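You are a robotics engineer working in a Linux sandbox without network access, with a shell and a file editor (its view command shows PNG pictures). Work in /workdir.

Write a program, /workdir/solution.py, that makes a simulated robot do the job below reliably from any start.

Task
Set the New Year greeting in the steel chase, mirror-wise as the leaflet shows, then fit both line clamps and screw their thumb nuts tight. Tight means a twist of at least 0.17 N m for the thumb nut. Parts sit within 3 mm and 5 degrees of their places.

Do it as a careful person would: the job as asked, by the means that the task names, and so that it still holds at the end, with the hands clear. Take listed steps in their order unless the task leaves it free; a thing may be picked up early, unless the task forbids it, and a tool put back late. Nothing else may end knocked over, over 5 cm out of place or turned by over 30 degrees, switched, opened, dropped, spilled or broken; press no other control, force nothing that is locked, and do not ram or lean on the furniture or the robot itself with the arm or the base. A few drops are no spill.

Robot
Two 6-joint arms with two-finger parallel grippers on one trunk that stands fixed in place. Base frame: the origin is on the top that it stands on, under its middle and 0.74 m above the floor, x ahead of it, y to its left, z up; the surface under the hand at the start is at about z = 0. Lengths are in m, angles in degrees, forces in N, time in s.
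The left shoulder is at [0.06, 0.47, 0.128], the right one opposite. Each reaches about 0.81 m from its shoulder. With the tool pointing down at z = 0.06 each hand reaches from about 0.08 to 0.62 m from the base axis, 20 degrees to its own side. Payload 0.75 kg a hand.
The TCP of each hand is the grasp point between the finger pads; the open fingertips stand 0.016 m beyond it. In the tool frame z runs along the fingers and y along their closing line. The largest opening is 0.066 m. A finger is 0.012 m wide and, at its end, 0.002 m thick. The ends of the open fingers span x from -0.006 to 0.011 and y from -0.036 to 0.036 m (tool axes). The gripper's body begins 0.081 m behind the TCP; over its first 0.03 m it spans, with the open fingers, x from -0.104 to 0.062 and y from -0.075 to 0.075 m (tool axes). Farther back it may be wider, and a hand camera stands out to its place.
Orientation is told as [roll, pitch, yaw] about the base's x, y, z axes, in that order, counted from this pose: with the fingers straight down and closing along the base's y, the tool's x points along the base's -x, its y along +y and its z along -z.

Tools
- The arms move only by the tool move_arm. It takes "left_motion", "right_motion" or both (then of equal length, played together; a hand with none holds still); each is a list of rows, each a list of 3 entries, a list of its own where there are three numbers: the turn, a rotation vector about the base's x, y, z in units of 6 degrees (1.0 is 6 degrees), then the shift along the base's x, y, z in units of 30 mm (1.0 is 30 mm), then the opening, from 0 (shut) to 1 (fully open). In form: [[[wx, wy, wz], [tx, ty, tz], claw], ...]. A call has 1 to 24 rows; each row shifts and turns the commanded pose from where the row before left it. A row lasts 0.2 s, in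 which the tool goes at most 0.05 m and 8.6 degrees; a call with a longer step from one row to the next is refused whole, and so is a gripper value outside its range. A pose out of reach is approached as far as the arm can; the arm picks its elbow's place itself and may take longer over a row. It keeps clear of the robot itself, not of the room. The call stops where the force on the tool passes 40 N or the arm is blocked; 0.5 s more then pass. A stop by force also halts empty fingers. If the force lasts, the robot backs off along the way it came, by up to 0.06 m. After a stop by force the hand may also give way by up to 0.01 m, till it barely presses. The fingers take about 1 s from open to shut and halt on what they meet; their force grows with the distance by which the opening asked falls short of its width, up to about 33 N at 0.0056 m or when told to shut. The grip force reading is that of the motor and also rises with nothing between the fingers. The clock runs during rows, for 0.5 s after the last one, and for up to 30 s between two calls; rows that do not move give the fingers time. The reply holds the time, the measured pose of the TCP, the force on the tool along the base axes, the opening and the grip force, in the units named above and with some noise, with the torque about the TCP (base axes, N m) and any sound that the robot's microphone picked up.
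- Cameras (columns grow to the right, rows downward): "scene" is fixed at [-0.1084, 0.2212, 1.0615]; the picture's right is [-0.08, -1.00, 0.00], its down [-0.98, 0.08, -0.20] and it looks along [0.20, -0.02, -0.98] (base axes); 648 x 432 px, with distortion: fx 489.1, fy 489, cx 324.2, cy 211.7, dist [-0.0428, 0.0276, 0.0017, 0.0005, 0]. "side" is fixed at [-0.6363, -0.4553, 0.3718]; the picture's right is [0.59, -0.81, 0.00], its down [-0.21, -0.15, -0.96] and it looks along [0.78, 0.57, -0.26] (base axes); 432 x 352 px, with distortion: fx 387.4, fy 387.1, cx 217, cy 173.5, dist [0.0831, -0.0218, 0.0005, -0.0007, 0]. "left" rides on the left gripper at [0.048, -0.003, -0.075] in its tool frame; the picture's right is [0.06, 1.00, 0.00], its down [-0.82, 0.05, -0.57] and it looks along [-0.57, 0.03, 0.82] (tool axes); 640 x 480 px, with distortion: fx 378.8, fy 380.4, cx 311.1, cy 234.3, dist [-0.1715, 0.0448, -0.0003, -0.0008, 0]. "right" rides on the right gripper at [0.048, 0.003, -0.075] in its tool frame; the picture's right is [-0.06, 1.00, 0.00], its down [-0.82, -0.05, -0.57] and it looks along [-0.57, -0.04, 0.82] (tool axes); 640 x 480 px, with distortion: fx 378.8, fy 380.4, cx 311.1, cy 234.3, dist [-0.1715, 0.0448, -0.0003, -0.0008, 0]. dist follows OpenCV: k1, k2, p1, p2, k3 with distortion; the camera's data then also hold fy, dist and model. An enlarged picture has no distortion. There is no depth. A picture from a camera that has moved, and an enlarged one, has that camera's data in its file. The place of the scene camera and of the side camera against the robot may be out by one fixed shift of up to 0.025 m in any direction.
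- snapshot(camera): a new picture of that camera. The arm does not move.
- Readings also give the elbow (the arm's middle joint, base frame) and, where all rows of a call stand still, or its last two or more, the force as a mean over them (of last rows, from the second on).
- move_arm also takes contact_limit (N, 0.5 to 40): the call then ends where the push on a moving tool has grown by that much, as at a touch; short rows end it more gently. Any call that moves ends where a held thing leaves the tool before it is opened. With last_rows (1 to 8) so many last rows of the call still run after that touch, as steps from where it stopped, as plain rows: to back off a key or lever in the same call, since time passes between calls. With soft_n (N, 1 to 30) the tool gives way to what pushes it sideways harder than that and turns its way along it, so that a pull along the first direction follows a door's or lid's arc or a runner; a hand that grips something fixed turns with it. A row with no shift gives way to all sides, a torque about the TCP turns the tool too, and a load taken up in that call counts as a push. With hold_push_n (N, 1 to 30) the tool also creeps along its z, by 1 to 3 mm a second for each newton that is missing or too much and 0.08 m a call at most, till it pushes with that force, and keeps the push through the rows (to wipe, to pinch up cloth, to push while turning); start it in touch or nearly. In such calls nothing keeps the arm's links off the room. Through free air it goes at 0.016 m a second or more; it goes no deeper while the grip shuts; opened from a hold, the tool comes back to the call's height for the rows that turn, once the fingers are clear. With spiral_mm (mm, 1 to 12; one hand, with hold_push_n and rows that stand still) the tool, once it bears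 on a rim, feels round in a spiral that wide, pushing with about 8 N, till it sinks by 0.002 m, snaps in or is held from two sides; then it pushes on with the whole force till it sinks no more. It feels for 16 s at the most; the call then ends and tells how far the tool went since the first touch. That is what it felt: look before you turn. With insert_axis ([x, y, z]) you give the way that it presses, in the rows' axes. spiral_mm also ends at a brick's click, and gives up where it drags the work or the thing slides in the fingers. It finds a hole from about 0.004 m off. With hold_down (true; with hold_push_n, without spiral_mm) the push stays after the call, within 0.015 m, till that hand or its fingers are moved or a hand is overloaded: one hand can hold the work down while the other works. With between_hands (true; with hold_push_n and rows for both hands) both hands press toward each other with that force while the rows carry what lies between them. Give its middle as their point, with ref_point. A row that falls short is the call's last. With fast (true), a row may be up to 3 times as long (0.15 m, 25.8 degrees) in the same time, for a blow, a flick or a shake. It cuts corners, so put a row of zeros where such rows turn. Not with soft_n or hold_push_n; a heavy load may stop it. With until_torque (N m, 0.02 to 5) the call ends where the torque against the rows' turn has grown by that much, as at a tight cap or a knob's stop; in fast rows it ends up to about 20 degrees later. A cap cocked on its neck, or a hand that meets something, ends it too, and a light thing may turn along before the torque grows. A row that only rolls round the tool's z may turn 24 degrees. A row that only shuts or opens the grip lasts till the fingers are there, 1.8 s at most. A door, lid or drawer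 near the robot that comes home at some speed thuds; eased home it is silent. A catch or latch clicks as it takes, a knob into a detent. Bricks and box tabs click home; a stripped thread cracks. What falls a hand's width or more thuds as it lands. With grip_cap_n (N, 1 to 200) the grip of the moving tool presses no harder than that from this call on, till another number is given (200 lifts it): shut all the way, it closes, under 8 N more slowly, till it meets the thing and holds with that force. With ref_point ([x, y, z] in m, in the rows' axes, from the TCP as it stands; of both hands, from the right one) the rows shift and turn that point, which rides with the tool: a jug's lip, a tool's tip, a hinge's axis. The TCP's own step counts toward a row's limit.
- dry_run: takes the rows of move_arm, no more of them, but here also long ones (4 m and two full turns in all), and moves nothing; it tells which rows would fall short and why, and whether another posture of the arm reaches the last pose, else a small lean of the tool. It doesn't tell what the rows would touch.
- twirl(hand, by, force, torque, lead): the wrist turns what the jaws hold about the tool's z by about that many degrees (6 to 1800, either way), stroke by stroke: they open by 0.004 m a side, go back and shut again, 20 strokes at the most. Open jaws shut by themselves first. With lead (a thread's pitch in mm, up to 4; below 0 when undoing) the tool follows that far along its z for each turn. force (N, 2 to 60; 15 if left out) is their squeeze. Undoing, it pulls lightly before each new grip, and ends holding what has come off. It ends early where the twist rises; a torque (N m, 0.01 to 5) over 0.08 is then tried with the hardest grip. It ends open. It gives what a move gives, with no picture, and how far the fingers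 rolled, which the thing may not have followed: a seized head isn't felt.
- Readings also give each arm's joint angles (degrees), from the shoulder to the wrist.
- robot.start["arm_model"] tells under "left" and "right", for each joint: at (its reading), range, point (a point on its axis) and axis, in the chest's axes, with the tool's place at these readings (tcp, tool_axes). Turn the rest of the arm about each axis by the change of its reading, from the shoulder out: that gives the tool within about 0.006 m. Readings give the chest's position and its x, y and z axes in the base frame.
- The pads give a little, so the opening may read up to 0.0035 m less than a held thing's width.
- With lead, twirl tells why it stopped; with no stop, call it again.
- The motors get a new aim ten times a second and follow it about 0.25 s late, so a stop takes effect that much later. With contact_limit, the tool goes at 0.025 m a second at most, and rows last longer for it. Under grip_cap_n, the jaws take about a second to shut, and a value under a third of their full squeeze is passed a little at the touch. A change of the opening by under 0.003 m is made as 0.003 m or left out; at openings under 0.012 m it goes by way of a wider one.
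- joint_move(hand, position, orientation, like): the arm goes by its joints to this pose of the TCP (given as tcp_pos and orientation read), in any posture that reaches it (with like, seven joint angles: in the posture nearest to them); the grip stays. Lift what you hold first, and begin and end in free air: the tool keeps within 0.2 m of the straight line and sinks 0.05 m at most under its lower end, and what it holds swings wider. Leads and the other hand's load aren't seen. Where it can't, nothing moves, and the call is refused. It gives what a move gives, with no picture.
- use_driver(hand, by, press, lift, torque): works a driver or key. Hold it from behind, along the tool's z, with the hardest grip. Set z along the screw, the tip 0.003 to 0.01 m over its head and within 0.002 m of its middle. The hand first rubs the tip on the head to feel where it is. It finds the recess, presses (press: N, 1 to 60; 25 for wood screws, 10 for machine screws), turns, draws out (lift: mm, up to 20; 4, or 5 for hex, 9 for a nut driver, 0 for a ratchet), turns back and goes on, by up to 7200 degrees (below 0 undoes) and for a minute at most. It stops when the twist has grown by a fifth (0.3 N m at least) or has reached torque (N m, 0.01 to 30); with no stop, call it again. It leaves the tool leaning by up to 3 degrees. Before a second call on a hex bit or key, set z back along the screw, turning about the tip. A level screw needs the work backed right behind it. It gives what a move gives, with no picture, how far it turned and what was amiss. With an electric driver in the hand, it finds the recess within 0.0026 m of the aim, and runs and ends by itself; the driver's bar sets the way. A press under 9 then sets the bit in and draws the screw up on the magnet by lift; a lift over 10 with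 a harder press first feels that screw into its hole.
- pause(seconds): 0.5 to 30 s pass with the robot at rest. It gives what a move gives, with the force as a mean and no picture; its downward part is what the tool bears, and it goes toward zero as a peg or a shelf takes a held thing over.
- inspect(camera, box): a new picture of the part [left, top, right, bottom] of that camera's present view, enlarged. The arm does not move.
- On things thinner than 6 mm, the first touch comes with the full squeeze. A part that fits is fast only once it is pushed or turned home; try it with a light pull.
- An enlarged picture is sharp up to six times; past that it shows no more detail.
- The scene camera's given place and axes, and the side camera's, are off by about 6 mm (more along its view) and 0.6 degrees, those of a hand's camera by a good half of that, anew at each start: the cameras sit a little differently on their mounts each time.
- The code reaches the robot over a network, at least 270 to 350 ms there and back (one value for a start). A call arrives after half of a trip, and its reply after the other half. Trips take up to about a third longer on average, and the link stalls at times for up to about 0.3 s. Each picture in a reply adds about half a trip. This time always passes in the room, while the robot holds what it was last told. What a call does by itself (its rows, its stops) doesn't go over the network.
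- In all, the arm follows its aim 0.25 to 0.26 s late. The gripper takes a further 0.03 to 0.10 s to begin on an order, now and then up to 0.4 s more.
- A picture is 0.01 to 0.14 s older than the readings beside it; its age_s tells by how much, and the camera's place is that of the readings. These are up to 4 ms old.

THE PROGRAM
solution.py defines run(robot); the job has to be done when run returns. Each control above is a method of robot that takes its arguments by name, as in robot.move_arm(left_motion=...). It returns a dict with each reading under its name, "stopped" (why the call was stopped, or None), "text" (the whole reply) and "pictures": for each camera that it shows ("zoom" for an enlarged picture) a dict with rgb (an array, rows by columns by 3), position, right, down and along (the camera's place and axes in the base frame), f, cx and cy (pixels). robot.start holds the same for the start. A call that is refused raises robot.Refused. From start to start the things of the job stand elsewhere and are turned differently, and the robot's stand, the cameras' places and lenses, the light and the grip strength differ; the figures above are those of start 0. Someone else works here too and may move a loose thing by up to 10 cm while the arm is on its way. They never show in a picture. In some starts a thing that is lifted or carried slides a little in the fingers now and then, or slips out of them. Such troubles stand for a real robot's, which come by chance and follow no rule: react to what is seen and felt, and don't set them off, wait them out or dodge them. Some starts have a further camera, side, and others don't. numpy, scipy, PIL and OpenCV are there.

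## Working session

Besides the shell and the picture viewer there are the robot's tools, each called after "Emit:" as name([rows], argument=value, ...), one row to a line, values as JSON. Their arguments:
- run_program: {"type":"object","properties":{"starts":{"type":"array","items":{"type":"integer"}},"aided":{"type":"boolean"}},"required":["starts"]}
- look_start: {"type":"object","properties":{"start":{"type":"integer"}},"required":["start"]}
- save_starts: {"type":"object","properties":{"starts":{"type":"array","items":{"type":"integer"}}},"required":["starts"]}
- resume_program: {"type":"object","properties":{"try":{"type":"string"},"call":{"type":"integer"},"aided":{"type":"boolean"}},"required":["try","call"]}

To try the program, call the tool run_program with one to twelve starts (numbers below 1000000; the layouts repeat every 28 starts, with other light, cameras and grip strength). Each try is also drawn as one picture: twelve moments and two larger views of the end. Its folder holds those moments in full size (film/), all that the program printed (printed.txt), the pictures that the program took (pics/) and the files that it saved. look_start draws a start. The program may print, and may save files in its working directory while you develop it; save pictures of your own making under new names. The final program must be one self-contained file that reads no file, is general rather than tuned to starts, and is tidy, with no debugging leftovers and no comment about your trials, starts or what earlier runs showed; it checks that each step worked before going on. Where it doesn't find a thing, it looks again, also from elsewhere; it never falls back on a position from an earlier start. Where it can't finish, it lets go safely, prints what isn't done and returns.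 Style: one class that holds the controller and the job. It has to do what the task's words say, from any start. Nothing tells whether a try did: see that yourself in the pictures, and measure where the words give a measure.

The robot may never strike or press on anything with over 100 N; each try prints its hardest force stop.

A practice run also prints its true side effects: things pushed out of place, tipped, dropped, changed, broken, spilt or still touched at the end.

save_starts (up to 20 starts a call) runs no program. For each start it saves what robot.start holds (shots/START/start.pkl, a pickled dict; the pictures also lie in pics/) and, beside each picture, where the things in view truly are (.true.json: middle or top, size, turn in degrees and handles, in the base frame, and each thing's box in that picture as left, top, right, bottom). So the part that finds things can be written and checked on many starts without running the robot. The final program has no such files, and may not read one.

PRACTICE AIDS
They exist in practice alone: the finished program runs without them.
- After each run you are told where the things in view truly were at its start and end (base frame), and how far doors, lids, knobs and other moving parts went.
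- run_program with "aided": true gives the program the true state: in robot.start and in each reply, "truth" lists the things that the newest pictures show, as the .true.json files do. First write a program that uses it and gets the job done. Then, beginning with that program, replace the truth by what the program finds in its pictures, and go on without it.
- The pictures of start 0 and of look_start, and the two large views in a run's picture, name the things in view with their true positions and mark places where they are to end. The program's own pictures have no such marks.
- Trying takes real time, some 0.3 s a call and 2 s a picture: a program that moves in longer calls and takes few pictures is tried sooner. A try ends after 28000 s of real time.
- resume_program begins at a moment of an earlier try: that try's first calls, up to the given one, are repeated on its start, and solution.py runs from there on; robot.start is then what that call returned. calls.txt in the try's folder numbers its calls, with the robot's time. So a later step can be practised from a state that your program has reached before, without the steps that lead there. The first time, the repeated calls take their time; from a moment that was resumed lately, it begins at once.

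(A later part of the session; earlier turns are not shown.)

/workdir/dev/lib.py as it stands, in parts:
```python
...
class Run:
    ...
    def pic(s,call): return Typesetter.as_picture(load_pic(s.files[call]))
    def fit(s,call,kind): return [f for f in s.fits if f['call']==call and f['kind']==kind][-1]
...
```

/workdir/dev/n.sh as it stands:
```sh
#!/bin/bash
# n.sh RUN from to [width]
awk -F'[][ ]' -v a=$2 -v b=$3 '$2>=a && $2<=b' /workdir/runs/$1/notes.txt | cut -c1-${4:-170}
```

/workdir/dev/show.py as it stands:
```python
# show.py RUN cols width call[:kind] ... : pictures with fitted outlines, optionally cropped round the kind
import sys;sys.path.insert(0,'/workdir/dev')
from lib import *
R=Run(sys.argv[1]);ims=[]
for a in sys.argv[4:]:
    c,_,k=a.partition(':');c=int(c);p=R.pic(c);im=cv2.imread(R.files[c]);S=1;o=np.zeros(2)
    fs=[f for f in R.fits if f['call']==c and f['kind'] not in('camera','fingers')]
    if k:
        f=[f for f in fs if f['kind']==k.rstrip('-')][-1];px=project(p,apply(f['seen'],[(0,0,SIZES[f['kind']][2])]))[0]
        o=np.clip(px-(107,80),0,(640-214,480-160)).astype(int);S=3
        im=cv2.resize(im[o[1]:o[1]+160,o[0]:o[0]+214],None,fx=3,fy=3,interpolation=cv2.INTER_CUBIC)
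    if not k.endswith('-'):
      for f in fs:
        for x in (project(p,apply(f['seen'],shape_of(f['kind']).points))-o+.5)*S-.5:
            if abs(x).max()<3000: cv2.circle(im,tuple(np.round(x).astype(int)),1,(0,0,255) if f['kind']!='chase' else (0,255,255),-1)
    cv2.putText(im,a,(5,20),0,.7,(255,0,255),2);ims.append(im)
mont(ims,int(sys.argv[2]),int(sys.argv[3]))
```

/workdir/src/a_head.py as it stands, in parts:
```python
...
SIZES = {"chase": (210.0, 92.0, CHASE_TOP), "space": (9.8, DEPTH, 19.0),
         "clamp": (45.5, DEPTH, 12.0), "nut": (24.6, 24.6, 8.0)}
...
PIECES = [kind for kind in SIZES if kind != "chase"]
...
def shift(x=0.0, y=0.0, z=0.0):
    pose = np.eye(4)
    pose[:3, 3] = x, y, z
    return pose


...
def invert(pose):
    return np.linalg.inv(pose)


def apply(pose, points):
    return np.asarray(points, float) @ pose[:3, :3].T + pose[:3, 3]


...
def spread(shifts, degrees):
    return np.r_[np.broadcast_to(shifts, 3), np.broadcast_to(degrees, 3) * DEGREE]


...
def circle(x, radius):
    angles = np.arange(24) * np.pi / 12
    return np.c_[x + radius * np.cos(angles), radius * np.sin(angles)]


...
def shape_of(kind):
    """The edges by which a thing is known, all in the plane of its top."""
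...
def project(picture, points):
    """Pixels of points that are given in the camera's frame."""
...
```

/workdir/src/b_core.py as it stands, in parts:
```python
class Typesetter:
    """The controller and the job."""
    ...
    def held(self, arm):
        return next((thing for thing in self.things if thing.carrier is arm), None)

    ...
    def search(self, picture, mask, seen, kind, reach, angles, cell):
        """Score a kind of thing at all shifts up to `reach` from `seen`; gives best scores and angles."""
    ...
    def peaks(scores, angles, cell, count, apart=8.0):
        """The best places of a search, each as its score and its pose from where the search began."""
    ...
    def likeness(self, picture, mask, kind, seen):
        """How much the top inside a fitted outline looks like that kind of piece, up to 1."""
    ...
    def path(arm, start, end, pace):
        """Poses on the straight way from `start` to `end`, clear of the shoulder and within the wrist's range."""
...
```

```bash
cd /workdir; dev/n.sh 032_start12 319 360 150 | grep -v "track chase"; python dev/show.py 032_start12 3 640 333 335 343 345 352 354
```

```text
[319 465s]    spot [ 158.4 -161.3] 30 space:0.50@163,-165,7/128
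[319 465s]  LUMP space [ 158.4 -161.3] none true space [ 163. -164.   17.] tilt 180
[320 465s]  plan right space cost 2.4 head 180 tilt -16 [ 161.8 -163.6]
[324 475s]    spot [ 163.2 -165.4] 16 space:0.42@164,-165,7/128
[324 475s]    track space  OK sh 0.98 vis 1.00 like 1.00 surp 1.0 [ 2.  -0.2  3.1 -0.  -0.1 -0.1]
[326 478s]    track space  OK sh 0.73 vis 1.00 like 1.00 surp 1.6 [ 2.  -0.4  2.3  0.1 -0.  -0. ]
[327 480s]   arrive [0.8 0.7 1.3] calls 1
[328 480s]    track space  OK sh 0.84 vis 1.00 like 1.00 surp 0.9 [ 0.2 -0.2  0.3  0.1  0.1 -0.1]
[329 482s]   picked [-0.7  0.  -2.7] op 17.0 N 21.1
[333 487s]    track space held OK sh 1.00 vis 0.46 like 1.00 surp 0.5 [-0.4  0.  -0.3  0.2 -0.3  0.1]
[335 489s]    track space held OK sh 0.75 vis 0.52 like 1.00 surp 1.9 [-2.5 -0.   3.8 -0.1 -7.5 -0. ]
[336 491s]   above [-48.5  21.2  19.9   0.2  -0.4   0.1] err [ 0.7  0.2 -0. ] F [-12.1   8.2  -2.5] op 17.0
[338 510s] TEXT ['the right tool went since the first touch: [-0.0008, 0.0016, 0.0001]']
[340 512s] SETBACK the space does not go in
[340 512s]   sunk/4 [-50.2  22.   63.7   0.4   1.8  -2.9] err [2.6 0.9 7.6] F [ 7.4 -6.6 -2.3] op 17.0
[340 512s] STEP 6 space
[343 515s]    track space held FAIL sh 0.52 vis 0.52 like 1.00 surp 1.5 [ 0.3 -0.  -1.1  0.1 -1.1  0.1]
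[345 517s]    track space held FAIL sh 0.70 vis 0.41 like 1.00 surp 13.9 [28.8  4.3 18.9 -5.2 -5.8  1.9]
[346 518s]   above [-51.6  22.   22.5   0.3   0.8  -0.2] err [-2.   0.9  2.4] F [-7.9  6.   8.3] op 17.0
[348 534s] STOP stopped in row 2 (right hand): it sank and bears again, or is held from two sides; the com
[348 534s] TEXT ['the right tool went since the first touch: [-0.0032, 0.0066, -0.0059]']
[348 534s] SETBACK the space does not go in
[348 534s]   sunk/2 [-59.8  20.9  16.2  -0.2   0.6  -0.3] err [0. 0. 0.] F [ 0.  -1.4  0.6] op 17.0
[349 536s] STEP 6 space
[352 539s]    track space held OK sh 0.85 vis 0.50 like 0.68 surp 0.6 [ 0.5 -0.   0.6 -0.1  3.5 -0. ]
[354 540s]    track space held FAIL sh 0.14 vis 0.41 like 1.00 surp 13.5 [25.7  4.9 18.5  5.6 -7.8  0.1]
[355 542s]   above [-52.2  21.6  30.2   0.3   1.1  -0.1] err [-2.5  0.5 10.2] F [-4.4  2.8 11.6] op 17.0
[357 561s] TEXT ['the right tool went since the first touch: [-0.0024, 0.0015, -0.0004]']
[359 563s] SETBACK the space does not go in
[359 563s]   sunk/4 [-54.4  21.6  47.7  -0.1  -0.1  -0.7] err [ 2.2  1.2 -8.5] F [-4.8  4.5  2.3] op 17.0
[359 563s] STEP 6 space
```

View /workdir/tmp/m.png

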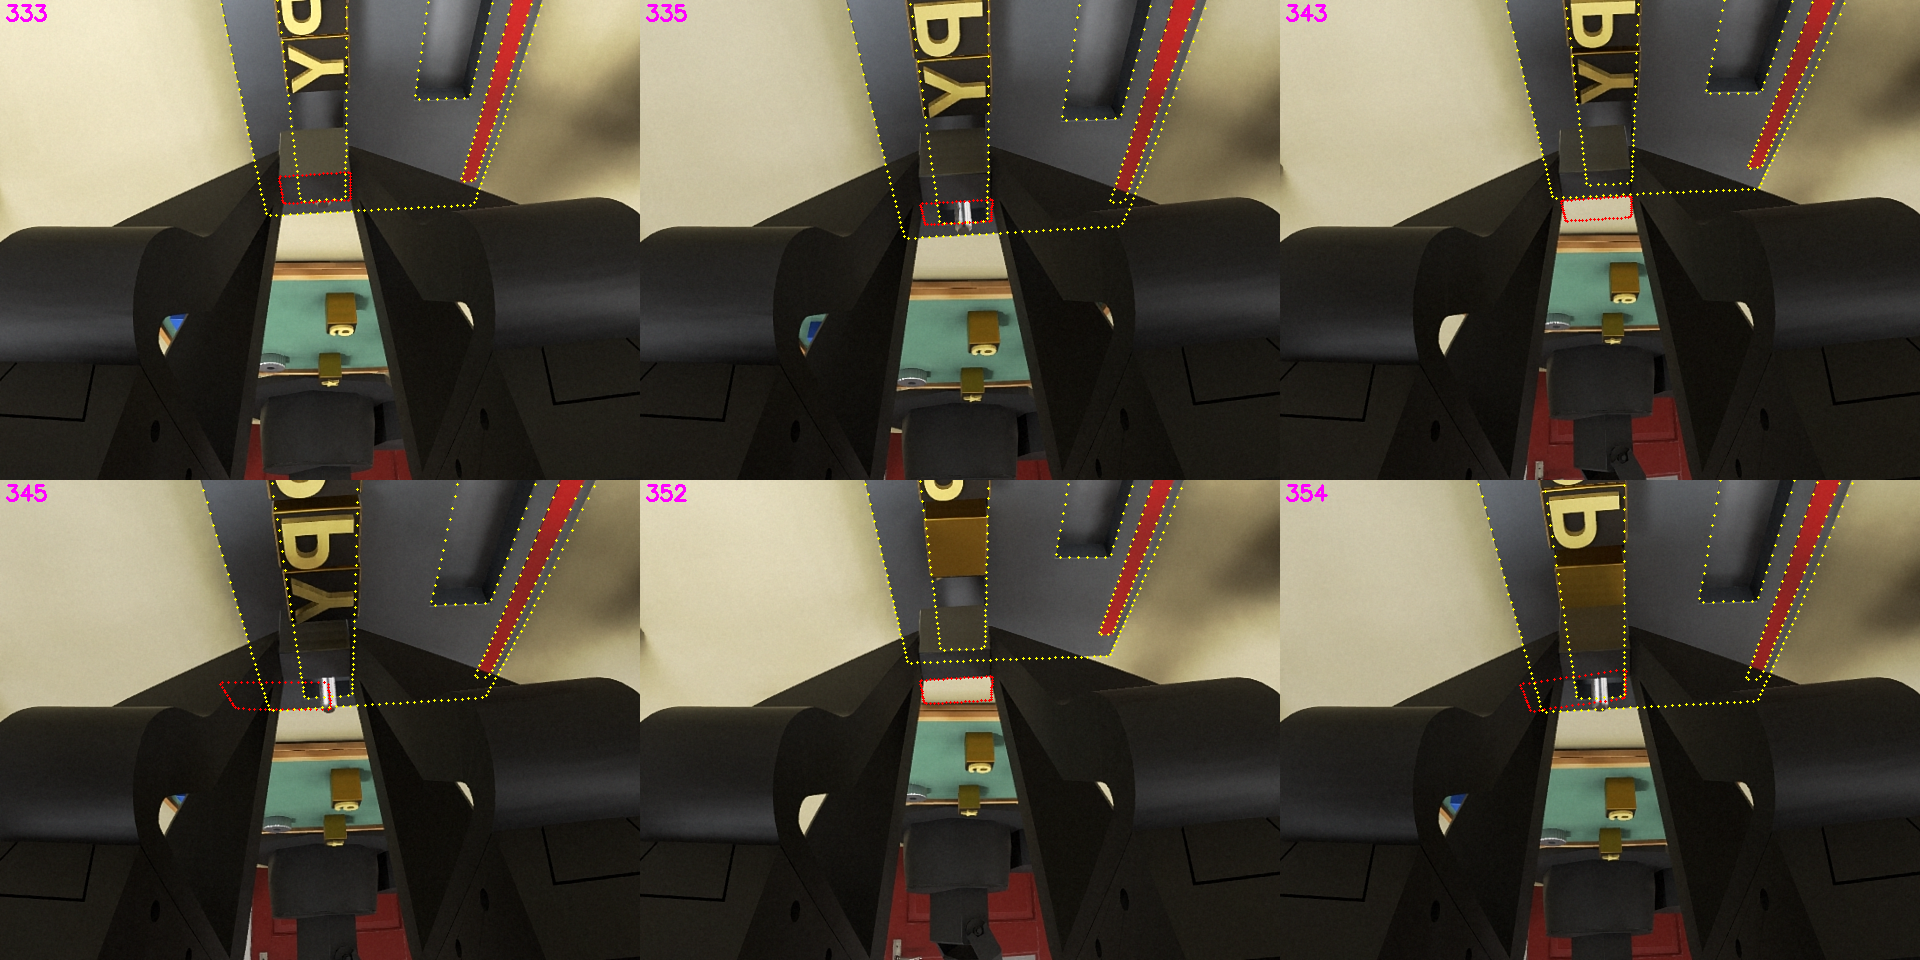

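```bash
cd /workdir; cat dev/brk.py; python - <<'E'
import re,glob,numpy as np
from collections import Counter
n=Counter();
for f in sorted(glob.glob('runs/02[2-9]_*/notes.txt')+glob.glob('runs/03*/notes.txt')):
    for l in open(f):
        m=re.search(r'track (\w+) held (\w+) sh (\S+) vis (\S+) like (\S+) surp (\S+) \[(.*)\]',l)
        if m:
            a=np.array(m[7].split(),float);n[m[1],m[2]]+=1
            if (m[2]=='FAIL' or abs(a[4])>2.5 or abs(a[0])>3 or abs(a[2])>4.5) and '032_start12' not in f and m[1]!='nut': print(f.split('/')[1],l.strip()[:130])
print(sorted(n.items()))
E
```

```text
import sys;sys.path.insert(0,'/workdir/dev')
from lib import *
def views(run):
    R=Run(run);S=R.L['saves']
    for f in R.fits:
        if f['kind']!='camera': continue
        ks=[k for k in S if k<=f['call']]
        if not ks: continue
        j=Typesetter.__new__(Typesetter);vars(j).update(pickle.loads(S[max(ks)]))
        j.tool=lambda a,f=f:f['tool'];j.chase.pose.value=f['chase']
        pic=Typesetter.as_picture(load_pic(R.files[f['call']]),Record(opening=f['op'],seat=Record(value=f['seat'])))
        yield f['call'],j,pic,R.L['truths'][f['call']]
def brk(self,picture):
    chase,cell=self.where(self.chase),.5
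    off=picture.clear.copy();self.blank(picture,off,chase@shift(z=CHASE_TOP),(200,87,0))
    mask=self.unhidden(picture,0)*(1-off)
    for line in LINES:
        self.blank(picture,mask,chase@shift(line.way*SLOT_END,line.y,SLOT_FLOOR),(2,21,8))
        self.blank(picture,mask,chase@shift(-line.way*SLOT_BACK,line.y,SLOT_FLOOR),(2,21,8))
        self.blank(picture,mask,chase@shift(-line.way*STUD_X,line.y,SLOT_FLOOR),(8,8,22))
        self.blank(picture,mask,chase@shift(line.way*90,-39.5,CHASE_TOP),(3,8,0))
    image,clear=self.overhead(picture,mask,invert(self.camera(picture))@chase@shift(z=22),210,cell)
    L=cv2.GaussianBlur(np.log(image+12),(0,0),.5,sigmaY=1.5)
    g=np.abs(L[:,2:]-L[:,:-2]).max(2) if 0 else np.abs((L[:,2:]-L[:,:-2]).mean(2))
    clear=cv2.erode(np.uint8(clear>.99),np.ones((3,5)))[:,1:-1]
    return image[110:310,1:-1],(g*clear)[110:310],clear[110:310]
if __name__=='__main__':
    ims=[]
    for c,j,pic,T in views(sys.argv[1]):
        if np.linalg.norm(j.tool(0)[:2,3]-j.where(j.chase)[:2,3])>130: continue
        im,g,cl=brk(j,pic)
        if cl.mean()<.3: continue
        a=np.clip(im*1.3,0,255).astype(np.uint8)[...,::-1].copy();b=cv2.cvtColor(np.clip(g*1500,0,255).astype(np.uint8),8);b[cl==0]=(80,0,0)
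        cv2.putText(a,str(c),(2,14),0,.5,(255,0,255),1);ims.append(np.vstack([a,b]))
        if len(ims)==9: break
    while len(ims)%3: ims.append(ims[0]*0)
    cv2.imwrite('tmp/m.png',np.vstack([np.hstack(ims[i:i+3]) for i in range(0,len(ims),3)]))
024_start31 [187 250s]    track P held FAIL sh 0.49 vis 0.95 like 1.00 surp 4.4 [ 5.7 -0.7 -0.7  1.1 11.8  0.1]
024_start53 [190 262s]    track P held FAIL sh 0.59 vis 0.93 like 1.00 surp 2.8 [ 3.6 -0.2 -0.3  0.7 11.7 -0.2]
028_start4 [337 501s]    track H held FAIL sh 0.52 vis 0.77 like 1.00 surp 0.7 [ 0.1 -0.2 -0.1  0.2  0.4  0. ]
028_start4 [339 503s]    track H held FAIL sh 0.54 vis 0.77 like 1.00 surp 0.7 [ 0.2 -0.1 -0.3  0.2  0.4  0.1]
029_start10 [185 252s]    track P held FAIL sh 0.46 vis 0.91 like 1.00 surp 3.2 [ 1.7 -0.5  4.6  0.9  8.1 -0. ]
029_start11 [202 281s]    track P held FAIL sh 0.58 vis 0.94 like 1.00 surp 2.8 [ 4.4 -0.3  0.7  0.6 10.6 -0. ]
029_start11 [248 334s]    track space held FAIL sh 0.84 vis 0.57 like 0.35 surp 2.3 [ 4.1 -0.   5.3 -0.   5.   0. ]
029_start21 [194 269s]    track P held FAIL sh 0.55 vis 0.72 like 1.00 surp 0.9 [ 0.   0.   1.3 -0.   5.   0.1]
029_start21 [246 334s]    track space held FAIL sh 0.95 vis 0.70 like 0.22 surp 4.9 [ 7.7  1.4  3.2 -1.6 -0.9 -0.4]
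029_start25 [237 333s]    track P held FAIL sh 0.45 vis 0.89 like 1.00 surp 3.1 [ 1.5 -0.5  5.4  0.8  7.3  0.1]
029_start26 [238 319s]    track space held FAIL sh 0.95 vis 0.69 like 0.51 surp 6.1 [ 4.  -2.1  1.2  2.  10.1  0.4]
029_start26 [355 469s]    track 2 held FAIL sh 0.50 vis 0.80 like 1.00 surp 0.5 [ 0.2 -0.1 -0.4  0.1  0.1 -0. ]
029_start38 [192 267s]    track P held OK sh 0.61 vis 0.95 like 0.89 surp 3.3 [ 7.  -0.3 -3.7  0.5 10.9  0. ]
029_start38 [238 320s]    track space held FAIL sh 0.91 vis 0.74 like 0.27 surp 4.1 [ 8.5 -1.   1.2  1.1  0.7  0.2]
029_start9 [246 337s]    track space held FAIL sh 0.60 vis 0.46 like 1.00 surp 1.6 [-2.5  0.   4.2  0.4  0.   0.3]
032_start14 [248 390s]    track P held FAIL sh 0.38 vis 0.95 like 1.00 surp 3.5 [ 5.5 -0.4  0.5  0.7 12.2  0.1]
032_start14 [374 581s]    track space held FAIL sh 0.45 vis 0.57 like 1.00 surp 2.1 [ 3.5 -0.   2.9  0.2  9.6 -0.1]
032_start14 [376 583s]    track space held FAIL sh 0.90 vis 0.72 like 0.24 surp 4.8 [ 9.8 -1.5 -3.3  1.8  4.5  0.6]
032_start14 [719 1143s]    track clamp held FAIL sh 0.51 vis 0.65 like 1.00 surp 1.1 [-0.3  0.1 -0.1 -0.1  0.8 -0.4]
032_start15 [156 238s]    track H held FAIL sh 0.60 vis 0.70 like 1.00 surp 0.7 [-0.3 -0.   1.   0.  -0.5 -0. ]
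032_start15 [158 240s]    track H held FAIL sh 0.60 vis 0.70 like 1.00 surp 0.7 [-0.2 -0.   0.9 -0.  -0.5  0. ]
032_start15 [225 328s]    track P held FAIL sh 0.45 vis 0.84 like 1.00 surp 2.0 [-1.8 -0.3  4.8  0.4 -5.1 -0. ]
032_start15 [227 330s]    track P held FAIL sh 0.36 vis 0.69 like 1.00 surp 0.9 [ 1.6 -0.   2.3  0.1  5.1  0.1]
032_start15 [1109 1839s]    track space held FAIL sh 0.93 vis 0.74 like 0.31 surp 3.5 [ 7.8 -0.8  0.7  0.7  3.2  0.4]
032_start15 [1332 2140s]    track clamp held OK sh 0.94 vis 0.64 like 1.00 surp 4.2 [ 1.7 -0.   1.8 -0.2 -6.2  0.2]
032_start2 [1025 1618s]    track 7 held OK sh 0.82 vis 0.66 like 0.96 surp 1.0 [ 1.2  0.  -2.4  0.  -3.6 -0.1]
032_start2 [1251 1938s]    track clamp held FAIL sh 0.54 vis 0.65 like 1.00 surp 1.1 [ 0.1 -0.1  0.9 -0.2  0.5  0.4]
032_start2 [1253 1939s]    track clamp held FAIL sh 0.57 vis 0.65 like 1.00 surp 1.4 [ 0.9 -0.1  0.1 -0.1 -1.6  0.4]
032_start5 [244 375s]    track H held OK sh 0.90 vis 0.71 like 0.94 surp 0.9 [ 0.6 -0.1  1.6  0.1 -3.8  0. ]
032_start5 [375 570s]    track P held FAIL sh 0.46 vis 0.69 like 1.00 surp 1.3 [ 1.3 -0.1  2.7  0.1  5.9  0.1]
032_start5 [377 571s]    track P held FAIL sh 0.35 vis 0.69 like 1.00 surp 0.8 [ 1.  -0.   2.   0.1  5.4  0.1]
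032_start7 [245 358s]    track P held OK sh 0.63 vis 0.95 like 0.88 surp 4.2 [ 7.8 -0.6 -1.9  1.   8.6 -0.1]
[(('0', 'OK'), 36), (('2', 'FAIL'), 1), (('2', 'OK'), 73), (('7', 'OK'), 36), (('A', 'OK'), 50), (('H', 'FAIL'), 4), (('H', 'OK'), 44), (('P', 'FAIL'), 12), (('P', 'OK'), 80), (('Y', 'OK'), 42), (('clamp', 'FAIL'), 3), (('clamp', 'OK'), 105), (('nut', 'FAIL'), 9), (('nut', 'OK'), 96), (('space', 'FAIL'), 14), (('space', 'OK'), 86), (('star', 'OK'), 72)]
```

```bash
cd /workdir; cat > dev/held.py <<'E'
# offline: fits of held pieces at the expected pose and at the searched pose
import sys;sys.path.insert(0,'/workdir/dev')
from lib import *
import re
J=Typesetter.__new__(Typesetter);J.shapes={k:shape_of(k) for k in SIZES}
def cases(run):
    R=Run(run);N=open(R.d+'/notes.txt').read()
    for m in re.finditer(r'\[(\d+) \d+s\]\s+track (\w+) held',N):
        c=int(m[1]);fs=[f for f in R.fits if f['call']==c and f['kind']==m[2]]
        if fs:
            f=fs[0];yield c,m[2],R.pic(c),np.float32(cv2.imdecode(f['mask'],0))/255,f
if __name__=='__main__':
    out=[]
    for run in sys.argv[1:]:
        for c,k,p,mask,f in cases(run):
            E=f['expected'];ray=np.r_[invert(E)[:3,3]-(0,0,SIZES[k][2]),0,0,0]*.3/min(SIZES[k][:2])
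            P=np.diag(spread((1,.3,.8),(.6,1.5,.5))**2)+np.outer(ray,ray)
            a=J.fit(p,mask,J.shapes[k],E,E,P,(5,3,2,2))
            out.append((run,c,k,a.share,a.shown,J.likeness(p,mask,k,a.seen),a.step/spread(1,1)))
    pickle.dump(out,open('tmp/held.pkl','wb'))
    for k in PIECES:
        s=[o[3] for o in out if o[2]==k]
        if s: print(k,len(s),np.percentile(s,[0,5,10,25,50,90]))
    for o in out:
        if o[3]<.75 and '032_start12' not in o[0]: print(o[0],o[1],o[2],np.array(o[3:6]),o[6].round(1))
E
python dev/held.py $(cd runs; ls -d 028_* 029_* 032_*)
```

```text
space 82 [0.32 0.5  0.65 0.89 0.96 1.  ]
clamp 62 [0.51 0.61 0.72 0.79 0.82 0.89]
nut 93 [0.3  0.48 0.77 0.92 0.97 1.  ]
H 38 [0.3  0.52 0.6  0.62 0.65 0.7 ]
A 40 [0.81 0.84 0.87 0.9  0.93 0.97]
P 72 [0.34 0.62 0.68 0.76 0.83 0.94]
Y 34 [0.14 0.9  0.92 0.93 0.94 0.97]
star 56 [0.88 0.91 0.91 0.93 0.95 0.99]
2 58 [0.5  0.79 0.8  0.82 0.85 0.91]
0 28 [0.71 0.72 0.73 0.75 0.83 0.92]
7 28 [0.73 0.83 0.85 0.89 0.93 0.97]
028_start4 337 H [0.5  0.77 0.92] [ 0.1 -0.2 -0.1  0.3  0.4  0. ]
028_start4 339 H [0.52 0.77 0.92] [ 0.3 -0.1 -0.3  0.2  0.4  0.1]
028_start54 1016 H [0.62 0.86 0.86] [-0.3 -0.1  0.3  0.1  0.2  0. ]
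029_start10 110 H [0.63 0.75 0.92] [-0.4  0.   0.3  0.  -0.4 -0.1]
029_start10 112 H [0.65 0.75 0.93] [-0.1  0.   0.2 -0.   0.1 -0. ]
029_start10 185 P [0.65 0.79 0.93] [-0.2  0.  -0.  -0.   0.2 -0. ]
029_start11 128 H [0.67 0.71 0.93] [-0.   0.   0.7 -0.1 -0.1 -0. ]
029_start11 130 H [0.67 0.71 0.94] [-0.1 -0.   0.3 -0.  -0.1  0. ]
029_start11 200 P [0.62 0.79 0.96] [ 0.1  0.   0.1 -0.1  0.   0. ]
029_start11 438 clamp [0.63 0.66 1.  ] [ 1.2  0.   1.4  0.  -0.5 -0.3]
029_start20 115 H [0.62 0.74 0.9 ] [-0.3 -0.   0.5  0.1  0.1  0. ]
029_start20 117 H [0.62 0.74 0.89] [-0.3 -0.   0.4  0.   0.1 -0. ]
029_start20 161 P [0.62 0.75 0.93] [ 0.  -0.  -0.4  0.   0.3  0. ]
029_start20 322 0 [0.71 0.77 0.87] [ 0.1  0.   0.1  0.  -0.1 -0. ]
029_start20 342 2 [0.74 0.71 0.85] [ 0.2  0.   0.1 -0.1  0.3 -0.1]
029_start21 110 H [0.69 0.79 0.97] [ 0.2 -0.  -0.   0.  -0.1  0.1]
029_start21 112 H [0.67 0.79 0.97] [ 0.1 -0.   0.1  0.  -0.4  0.1]
029_start21 454 clamp [0.61 0.67 1.  ] [ 1.2  0.1  1.4 -0.  -0.3 -0.3]
029_start25 112 H [0.66 0.77 0.98] [-0.1  0.   0.2  0.  -0.1  0.1]
029_start25 373 0 [0.75 0.76 0.97] [-0.   0.1 -0.2 -0.1 -0.1 -0. ]
029_start25 375 0 [0.75 0.76 0.96] [ 0.   0.  -0.  -0.  -0.1 -0. ]
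029_start26 119 H [0.64 0.84 0.89] [-0.5 -0.   0.  -0.   0.6 -0. ]
029_start26 121 H [0.74 0.84 0.87] [-0.2 -0.   0.  -0.1  0.2 -0. ]
029_start26 355 2 [0.5  0.8  0.93] [ 0.2 -0.1 -0.4  0.2  0.1 -0. ]
029_start3 110 H [0.65 0.75 0.91] [-0.1 -0.   0.5  0.  -0.4  0.1]
029_start3 112 H [0.67 0.76 0.93] [-0.   0.   0.2 -0.  -0.2  0.1]
029_start37 104 H [0.63 0.7  0.97] [-0.4 -0.   0.4  0.1 -0.2 -0. ]
029_start37 106 H [0.64 0.69 0.96] [-0.2 -0.   0.3  0.   0.   0. ]
029_start37 340 0 [0.74 0.78 0.95] [-0.2  0.1 -0.3 -0.1 -0.1 -0. ]
029_start37 342 0 [0.71 0.78 0.95] [ 0.2  0.   0.3 -0.   0.1  0. ]
029_start38 114 H [0.3  0.71 0.74] [ 0.   0.   0.1 -0.   0.1  0. ]
029_start38 116 H [0.62 0.71 0.94] [-0.2 -0.   0.2  0.   0.1  0. ]
029_start38 190 P [0.6  0.77 0.93] [-0.3  0.1  0.1 -0.1  0.2 -0. ]
029_start38 192 P [0.34 0.77 0.76] [ 0.3 -0.   0.5 -0.   0.3  0. ]
029_start9 99 space [0.64 0.5  1.  ] [-0.1 -0.   0.2  0.1 -0.1 -0.1]
029_start9 120 H [0.64 0.73 0.97] [-0.2 -0.   0.9  0.  -0.4 -0. ]
029_start9 122 H [0.65 0.73 0.97] [-0.2 -0.   0.5  0.  -0.1  0. ]
029_start9 347 0 [0.73 0.8  0.94] [ 0.1  0.   0.1  0.  -0.1  0. ]
032_start14 174 H [0.67 0.74 0.93] [-0.1  0.  -0.   0.  -0.3 -0. ]
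032_start14 176 H [0.67 0.71 0.93] [ 0.   0.   0.   0.  -0.1 -0. ]
032_start14 719 clamp [0.51 0.65 0.99] [-0.3  0.1 -0.1 -0.1  0.8 -0.4]
032_start14 721 clamp [0.61 0.66 1.  ] [-0.5  0.  -0.7 -0.1  0.3 -0.2]
032_start15 156 H [0.6  0.7  0.92] [-0.3 -0.   1.   0.  -0.5 -0. ]
032_start15 158 H [0.6  0.7  0.92] [-0.3 -0.   0.9 -0.  -0.5  0. ]
032_start15 203 P [0.62 0.73 0.93] [-0.1 -0.   0.2 -0.  -0.1  0.1]
032_start15 227 P [0.71 0.7  0.94] [-0.6 -0.  -0.6  0.1 -0.1 -0. ]
032_start15 249 Y [0.14 0.63 0.07] [ 0.1  0.   0.3 -0.1 -0.   0.1]
032_start2 121 H [0.65 0.74 0.97] [-0.2  0.  -0.4  0.  -0.3  0.1]
032_start2 123 H [0.67 0.74 0.97] [ 0.1  0.  -0.3  0.   0.   0. ]
032_start2 166 P [0.71 0.75 0.96] [-0.2  0.   0.5 -0.   0.1 -0. ]
032_start2 877 space [0.7  0.48 1.  ] [-2.1 -0.2  4.1 -0.1 -1.1  0.1]
032_start2 1025 7 [0.73 0.65 0.94] [ 0.6  0.1 -0.6 -0.1  0.4 -0.1]
032_start2 1070 0 [0.72 0.75 0.97] [-0.2  0.1 -0.3 -0.1 -0.1 -0. ]
032_start2 1251 clamp [0.54 0.65 1.  ] [ 0.1 -0.1  0.9 -0.2  0.5  0.4]
032_start2 1253 clamp [0.59 0.65 1.  ] [ 0.9 -0.1  0.  -0.1 -1.7  0.3]
032_start2 1294 nut [0.54 0.88 1.  ] [-1.   0.9  1.6 -0.5 -1.1  0. ]
032_start2 1296 nut [0.58 0.88 1.  ] [-0.7  0.9  1.1 -0.4 -0.8  0. ]
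032_start2 1299 nut [0.3  0.88 1.  ] [-0.1  0.3  0.5 -0.1 -0.2 -0. ]
032_start2 1303 nut [0.5  0.88 1.  ] [-0.9  0.9  1.4 -0.5 -0.8  0. ]
032_start2 1305 nut [0.53 0.88 1.  ] [-0.9  0.9  1.3 -0.4 -0.9  0. ]
032_start2 1308 nut [0.44 0.86 1.  ] [-0.   0.1  0.6 -0.1 -0.7 -0. ]
032_start2 1312 nut [0.38 0.86 1.  ] [-0.5  0.3  0.5 -0.2 -0.6 -0. ]
032_start2 1314 nut [0.4  0.86 1.  ] [-0.3  0.2 -0.  -0.2 -0.2  0. ]
032_start2 1317 nut [0.45 0.86 1.  ] [-0.3  0.1  0.5 -0.1 -0.7  0. ]
032_start5 242 H [0.66 0.74 0.95] [-0.  -0.   0.4  0.  -0.6  0. ]
032_start5 377 P [0.69 0.73 0.97] [-0.3  0.1 -0.4  0.  -0.3  0. ]
032_start7 173 H [0.63 0.74 0.94] [-0.5 -0.  -0.2  0.   0.2  0.1]
032_start7 175 H [0.65 0.74 0.94] [-0.1 -0.  -0.  -0.   0.2  0.1]
032_start7 243 P [0.71 0.75 0.91] [ 0.2  0.   0.5 -0.  -0.1 -0. ]
032_start7 245 P [0.68 0.77 0.96] [-0.1  0.  -1.1  0.   0.  -0. ]
032_start7 760 clamp [0.72 0.67 1.  ] [ 0.7 -0.1  0.5  0.2 -0.2  0.6]
032_start8 155 H [0.66 0.71 0.97] [ 0.  -0.   1.2  0.  -0.6  0. ]
032_start8 157 H [0.68 0.71 0.97] [-0.1 -0.   0.5  0.  -0.4 -0. ]
032_start8 201 P [0.75 0.75 0.97] [-0.1 -0.   0.2 -0.1  0.1  0.1]
```

```bash
cd /workdir; cat > dev/heldshow.py <<'E'
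import sys;sys.path.insert(0,'/workdir/dev')
from held import *
ims=[];Rs={}
for a in sys.argv[2:]:
    run,c=a.split(':');c=int(c);R=Rs.setdefault(run,Run(run));p=R.pic(c)
    N=open(R.d+'/notes.txt').read();k=re.search(rf'\[{c} \d+s\]\s+track (\w+) held',N)[1]
    fs=[f for f in R.fits if f['call']==c and f['kind']==k];f=fs[-1]
    px=project(p,apply(f['expected'],[(0,0,SIZES[k][2])]))[0];o=np.clip(px-(80,90),0,(640-160,480-160)).astype(int)
    im=cv2.resize(cv2.imread(R.files[c])[o[1]:o[1]+160,o[0]:o[0]+160],None,fx=2.5,fy=2.5,interpolation=cv2.INTER_CUBIC)
    im=np.clip(255*(im/255)**.7,0,255).astype(np.uint8)
    for P,col in((fs[0]['expected'],(255,255,0)),(f['seen'],(0,0,255))):
        for x in (project(p,apply(P,shape_of(k).points))-o+.5)*2.5-.5: cv2.circle(im,tuple(np.round(x).astype(int)),1,col,-1)
    cv2.putText(im,a[4:],(5,20),0,.6,(255,0,255),2);ims.append(im)
n=int(sys.argv[1])
while len(ims)%n: ims.append(ims[0]*0)
cv2.imwrite('/workdir/tmp/m.png',np.vstack([np.hstack(ims[i:i+n]) for i in range(0,len(ims),n)]))
E
python dev/heldshow.py 4 029_start38:114 029_start38:116 029_start38:190 029_start38:192 032_start15:249 032_start14:719 032_start2:877 032_start2:1294; dev/n.sh 029_start38 108 120 130| grep -v chase; dev/n.sh 029_start38 186 200 130| grep -v "track chase"; dev/n.sh 032_start15 244 252 130| grep -v chase
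```

```text
[108 159s]   arrive [-0.4  0.7 -0.2] calls 1
[109 159s]    track H  OK sh 0.77 vis 1.00 like 0.97 surp 0.7 [-0.1 -0.1  0.4  0.   0.1  0.1]
[110 161s]   picked [-0.4  0.  -1. ] op 17.1 N 19.8
[114 167s]    track H held OK sh 0.63 vis 0.71 like 0.94 surp 0.8 [-2.5 -0.   0.1 -0.   2.1  0.1]
[116 169s]    track H held OK sh 0.62 vis 0.71 like 0.94 surp 0.3 [-0.5 -0.   0.6  0.   0.4  0.1]
[117 170s]   above [26.6 21.4 19.8  0.  -0.   0.1] err [-0.6  0.4 -0.2] F [ 2.2 -0.5  2.6] op 17.1
[118 172s]   sunk/1 [27.4 21.1 12.  -0.  -0.1 -0. ] err [0.1 0.1 1.5] F [ 3.1 -0.   3.2] op 17.1
[186 259s]   picked [ 0.   0.  -0.3] op 17.1 N 19.7
[190 265s]    track P held OK sh 0.71 vis 0.77 like 0.86 surp 0.7 [-0.1  0.   2.4 -0.1  0.1 -0. ]
[192 267s]    track P held OK sh 0.61 vis 0.95 like 0.89 surp 3.3 [ 7.  -0.3 -3.7  0.5 10.9  0. ]
[193 269s]   above [-21.4  20.9  18.4   0.    0.5  -0.2] err [ 0.2 -0.  -1.6] F [11.1  0.1 -2.4] op 17.1
[194 270s]   sunk/1 [-21.5  21.   11.2  -0.   -0.3  -0.1] err [-0.3 -0.   0.6] F [2.8 0.8 4.6] op 17.1
[196 273s]   release [-14.8  21.2   9.8  -0.   -0.2  -0.2] err [-0.6  0.3  1.7] F [-10.6  -0.8   4.4] op 17.1
[199 276s]    track P  FAIL sh 0.43 vis 1.00 like 1.00 surp 0.2 [-0.1 -0.1 -0.1  0.  -0.   0. ]
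[199 276s]    track P  OK sh 0.99 vis 1.00 like 0.99 surp 3.5 [-4.7  0.  -0.9 -0.  -0.3  0.3]
[199 276s]   PLACED P [-4.  -0.  -0.3 -0.  -0.2  0.3] chase [127.7   7.5 -80.1]
[199 276s] STEP 5 Y
[200 276s]  plan left Y cost 0.0 head -0 tilt 0 [133.1 217.9]
[244 353s]    track Y  OK sh 0.95 vis 1.00 like 0.92 surp 0.9 [-0.3  0.2  0.5 -0.   0.   0. ]
[245 355s]   picked [ 0.1  0.  -0.4] op 17.1 N 31.2
[249 360s]    track Y held OK sh 0.94 vis 0.65 like 0.90 surp 0.6 [-0.7  0.  -2.   0.   0.3  0. ]
[251 362s]    track Y held OK sh 0.94 vis 0.65 like 0.90 surp 0.3 [ 0.5  0.  -0.6 -0.  -0.2 -0. ]
[252 363s]   above [-36.5  21.6  21.    0.2  -0.2  -0.1] err [-0.1  0.5  1. ] F [2.2 1.  3.8] op 17.1
```

View /workdir/tmp/m.png

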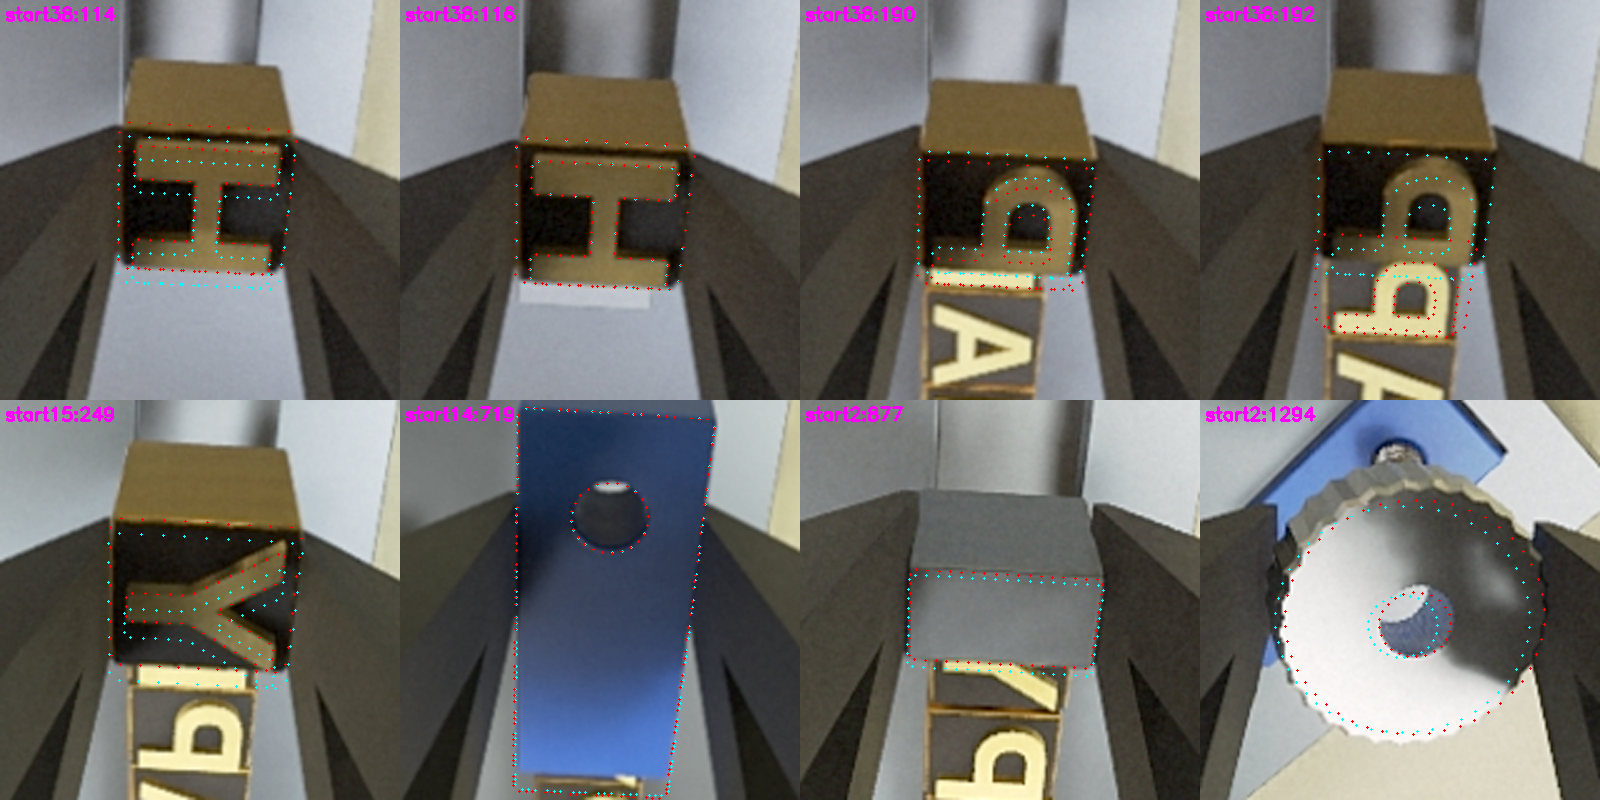

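```bash
cd /workdir; cat > dev/held2.py <<'E'
import sys;sys.path.insert(0,'/workdir/dev')
from held import *
rng=np.random.default_rng(0);out=[]
for run in sys.argv[1:]:
    for c,k,p,mask,f in cases(run):
        E=f['expected'];S=J.shapes[k];P=np.diag(spread((1,.3,1),(.6,1.5,.5))**2)
        top=lambda T:project(p,apply(T,[(0,0,SIZES[k][2])]))[0]
        for off in (0,rng.choice([-1,1])*rng.uniform(1.5,4)):
            X=E@shift(off)
            sc=J.search(p,mask,X,k,6,(-4,0,4),.7);C=[]
            for s,pl in [(0,np.eye(4))]+J.peaks(*sc,.7,4,1.5):
                a=J.fit(p,mask,S,X@pl,X@pl,P,(4,3,2,2))
                C.append((s,a.share,a.shown,J.likeness(p,mask,k,a.seen),np.linalg.norm(top(a.seen)-top(X))*X[2,3]/380,(top(a.seen)-top(E))[1]*X[2,3]/380))
            out.append((run,c,k,off,np.array(C)))
pickle.dump(out,open('tmp/held2.pkl','wb'))
E
time python dev/held2.py $(cd runs; ls -d 028_* 029_* 032_* | grep -v 032_start12); cat > dev/held3.py <<'E'
import pickle,numpy as np
np.set_printoptions(precision=2,suppress=True,linewidth=200)
O=pickle.load(open('tmp/held2.pkl','rb'))
ref={}
def pick(C,a=2,b=.03): return np.argmax(C[:,1]*np.maximum(C[:,3],0)**a-b*C[:,4])
for r,c,k,off,C in O:
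    if off==0:
        i=pick(C);ref[r,c]=C[i,5]
        if abs(C[i,5])>1.3 or C[i,1]<.5: print('moved',r,c,k,C[i],'| at exp',C[0,[1,3]])
for a,b in((0,0),(2,0),(2,.03),(2,.06),(4,.03),(4,.06),(6,.03)):
    bad=[(k,r,c) for r,c,k,off,C in O if off and abs(C[pick(C,a,b),5]-ref[r,c])>1]
    print(a,b,len(bad),[x[0] for x in bad])
E
python dev/held3.py
```

```text
moved 028_start4 339 H [0.   0.5  0.77 0.92 0.39 0.23] | at exp [0.5  0.92]
moved 029_start3 383 star [ 0.67  0.88  0.8   0.84  1.77 -1.76] | at exp [0.35 0.77]
moved 029_start38 114 H [ 0.42  0.63  0.71  0.94  1.63 -1.63] | at exp [0.3  0.74]
moved 029_start38 192 P [ 0.33  0.65  0.77  0.93  1.33 -1.33] | at exp [0.37 0.76]
moved 032_start14 719 clamp [ 0.32  0.67  0.65  0.98  1.7  -1.69] | at exp [0.51 0.99]
moved 032_start15 249 Y [ 0.59  0.91  0.65  0.9   1.88 -1.88] | at exp [0.15 0.07]
moved 032_start15 1196 7 [ 0.64  0.91  0.66  0.89  1.68 -1.66] | at exp [0.26 0.11]
moved 032_start15 1332 clamp [0.51 0.69 0.67 1.   1.37 1.36] | at exp [0.61 1.  ]
moved 032_start2 1025 7 [ 0.59  0.77  0.65  0.95  1.43 -1.4 ] | at exp [0.73 0.94]
moved 032_start2 1099 2 [ 0.57  0.87  0.65  0.96  1.95 -1.94] | at exp [0.32 0.89]
moved 032_start2 1253 clamp [ 0.32  0.83  0.65  1.    2.38 -2.35] | at exp [0.57 1.  ]
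moved 032_start2 1303 nut [ 0.47  0.5   0.88  1.    1.21 -0.18] | at exp [0.24 1.  ]
moved 032_start2 1308 nut [0.   0.42 0.86 1.   0.17 0.05] | at exp [0.42 1.  ]
moved 032_start2 1312 nut [ 0.47  0.48  0.87  1.    0.82 -0.26] | at exp [0.4 1. ]
moved 032_start2 1314 nut [0.25 0.45 0.86 1.   0.69 0.63] | at exp [0.41 1.  ]
moved 032_start2 1317 nut [0.29 0.48 0.86 1.   0.05 0.  ] | at exp [0.47 1.  ]
0 0 11 ['H', 'space', 'H', 'P', 'space', 'space', 'H', 'clamp', 'H', 'nut', 'P']
2 0 2 ['space', 'clamp']
2 0.03 5 ['space', 'clamp', 'nut', 'nut', 'nut']
2 0.06 12 ['clamp', 'clamp', 'H', 'P', 'space', 'clamp', 'clamp', 'nut', 'nut', 'nut', 'P', 'clamp']
4 0.03 5 ['space', 'clamp', 'nut', 'nut', 'P']
4 0.06 10 ['clamp', 'clamp', 'space', 'clamp', 'clamp', 'nut', 'nut', 'nut', 'P', 'clamp']
6 0.03 5 ['space', 'clamp', 'nut', 'nut', 'P']
real	1m9.156s
user	1m8.421s
sys	0m0.340s
```

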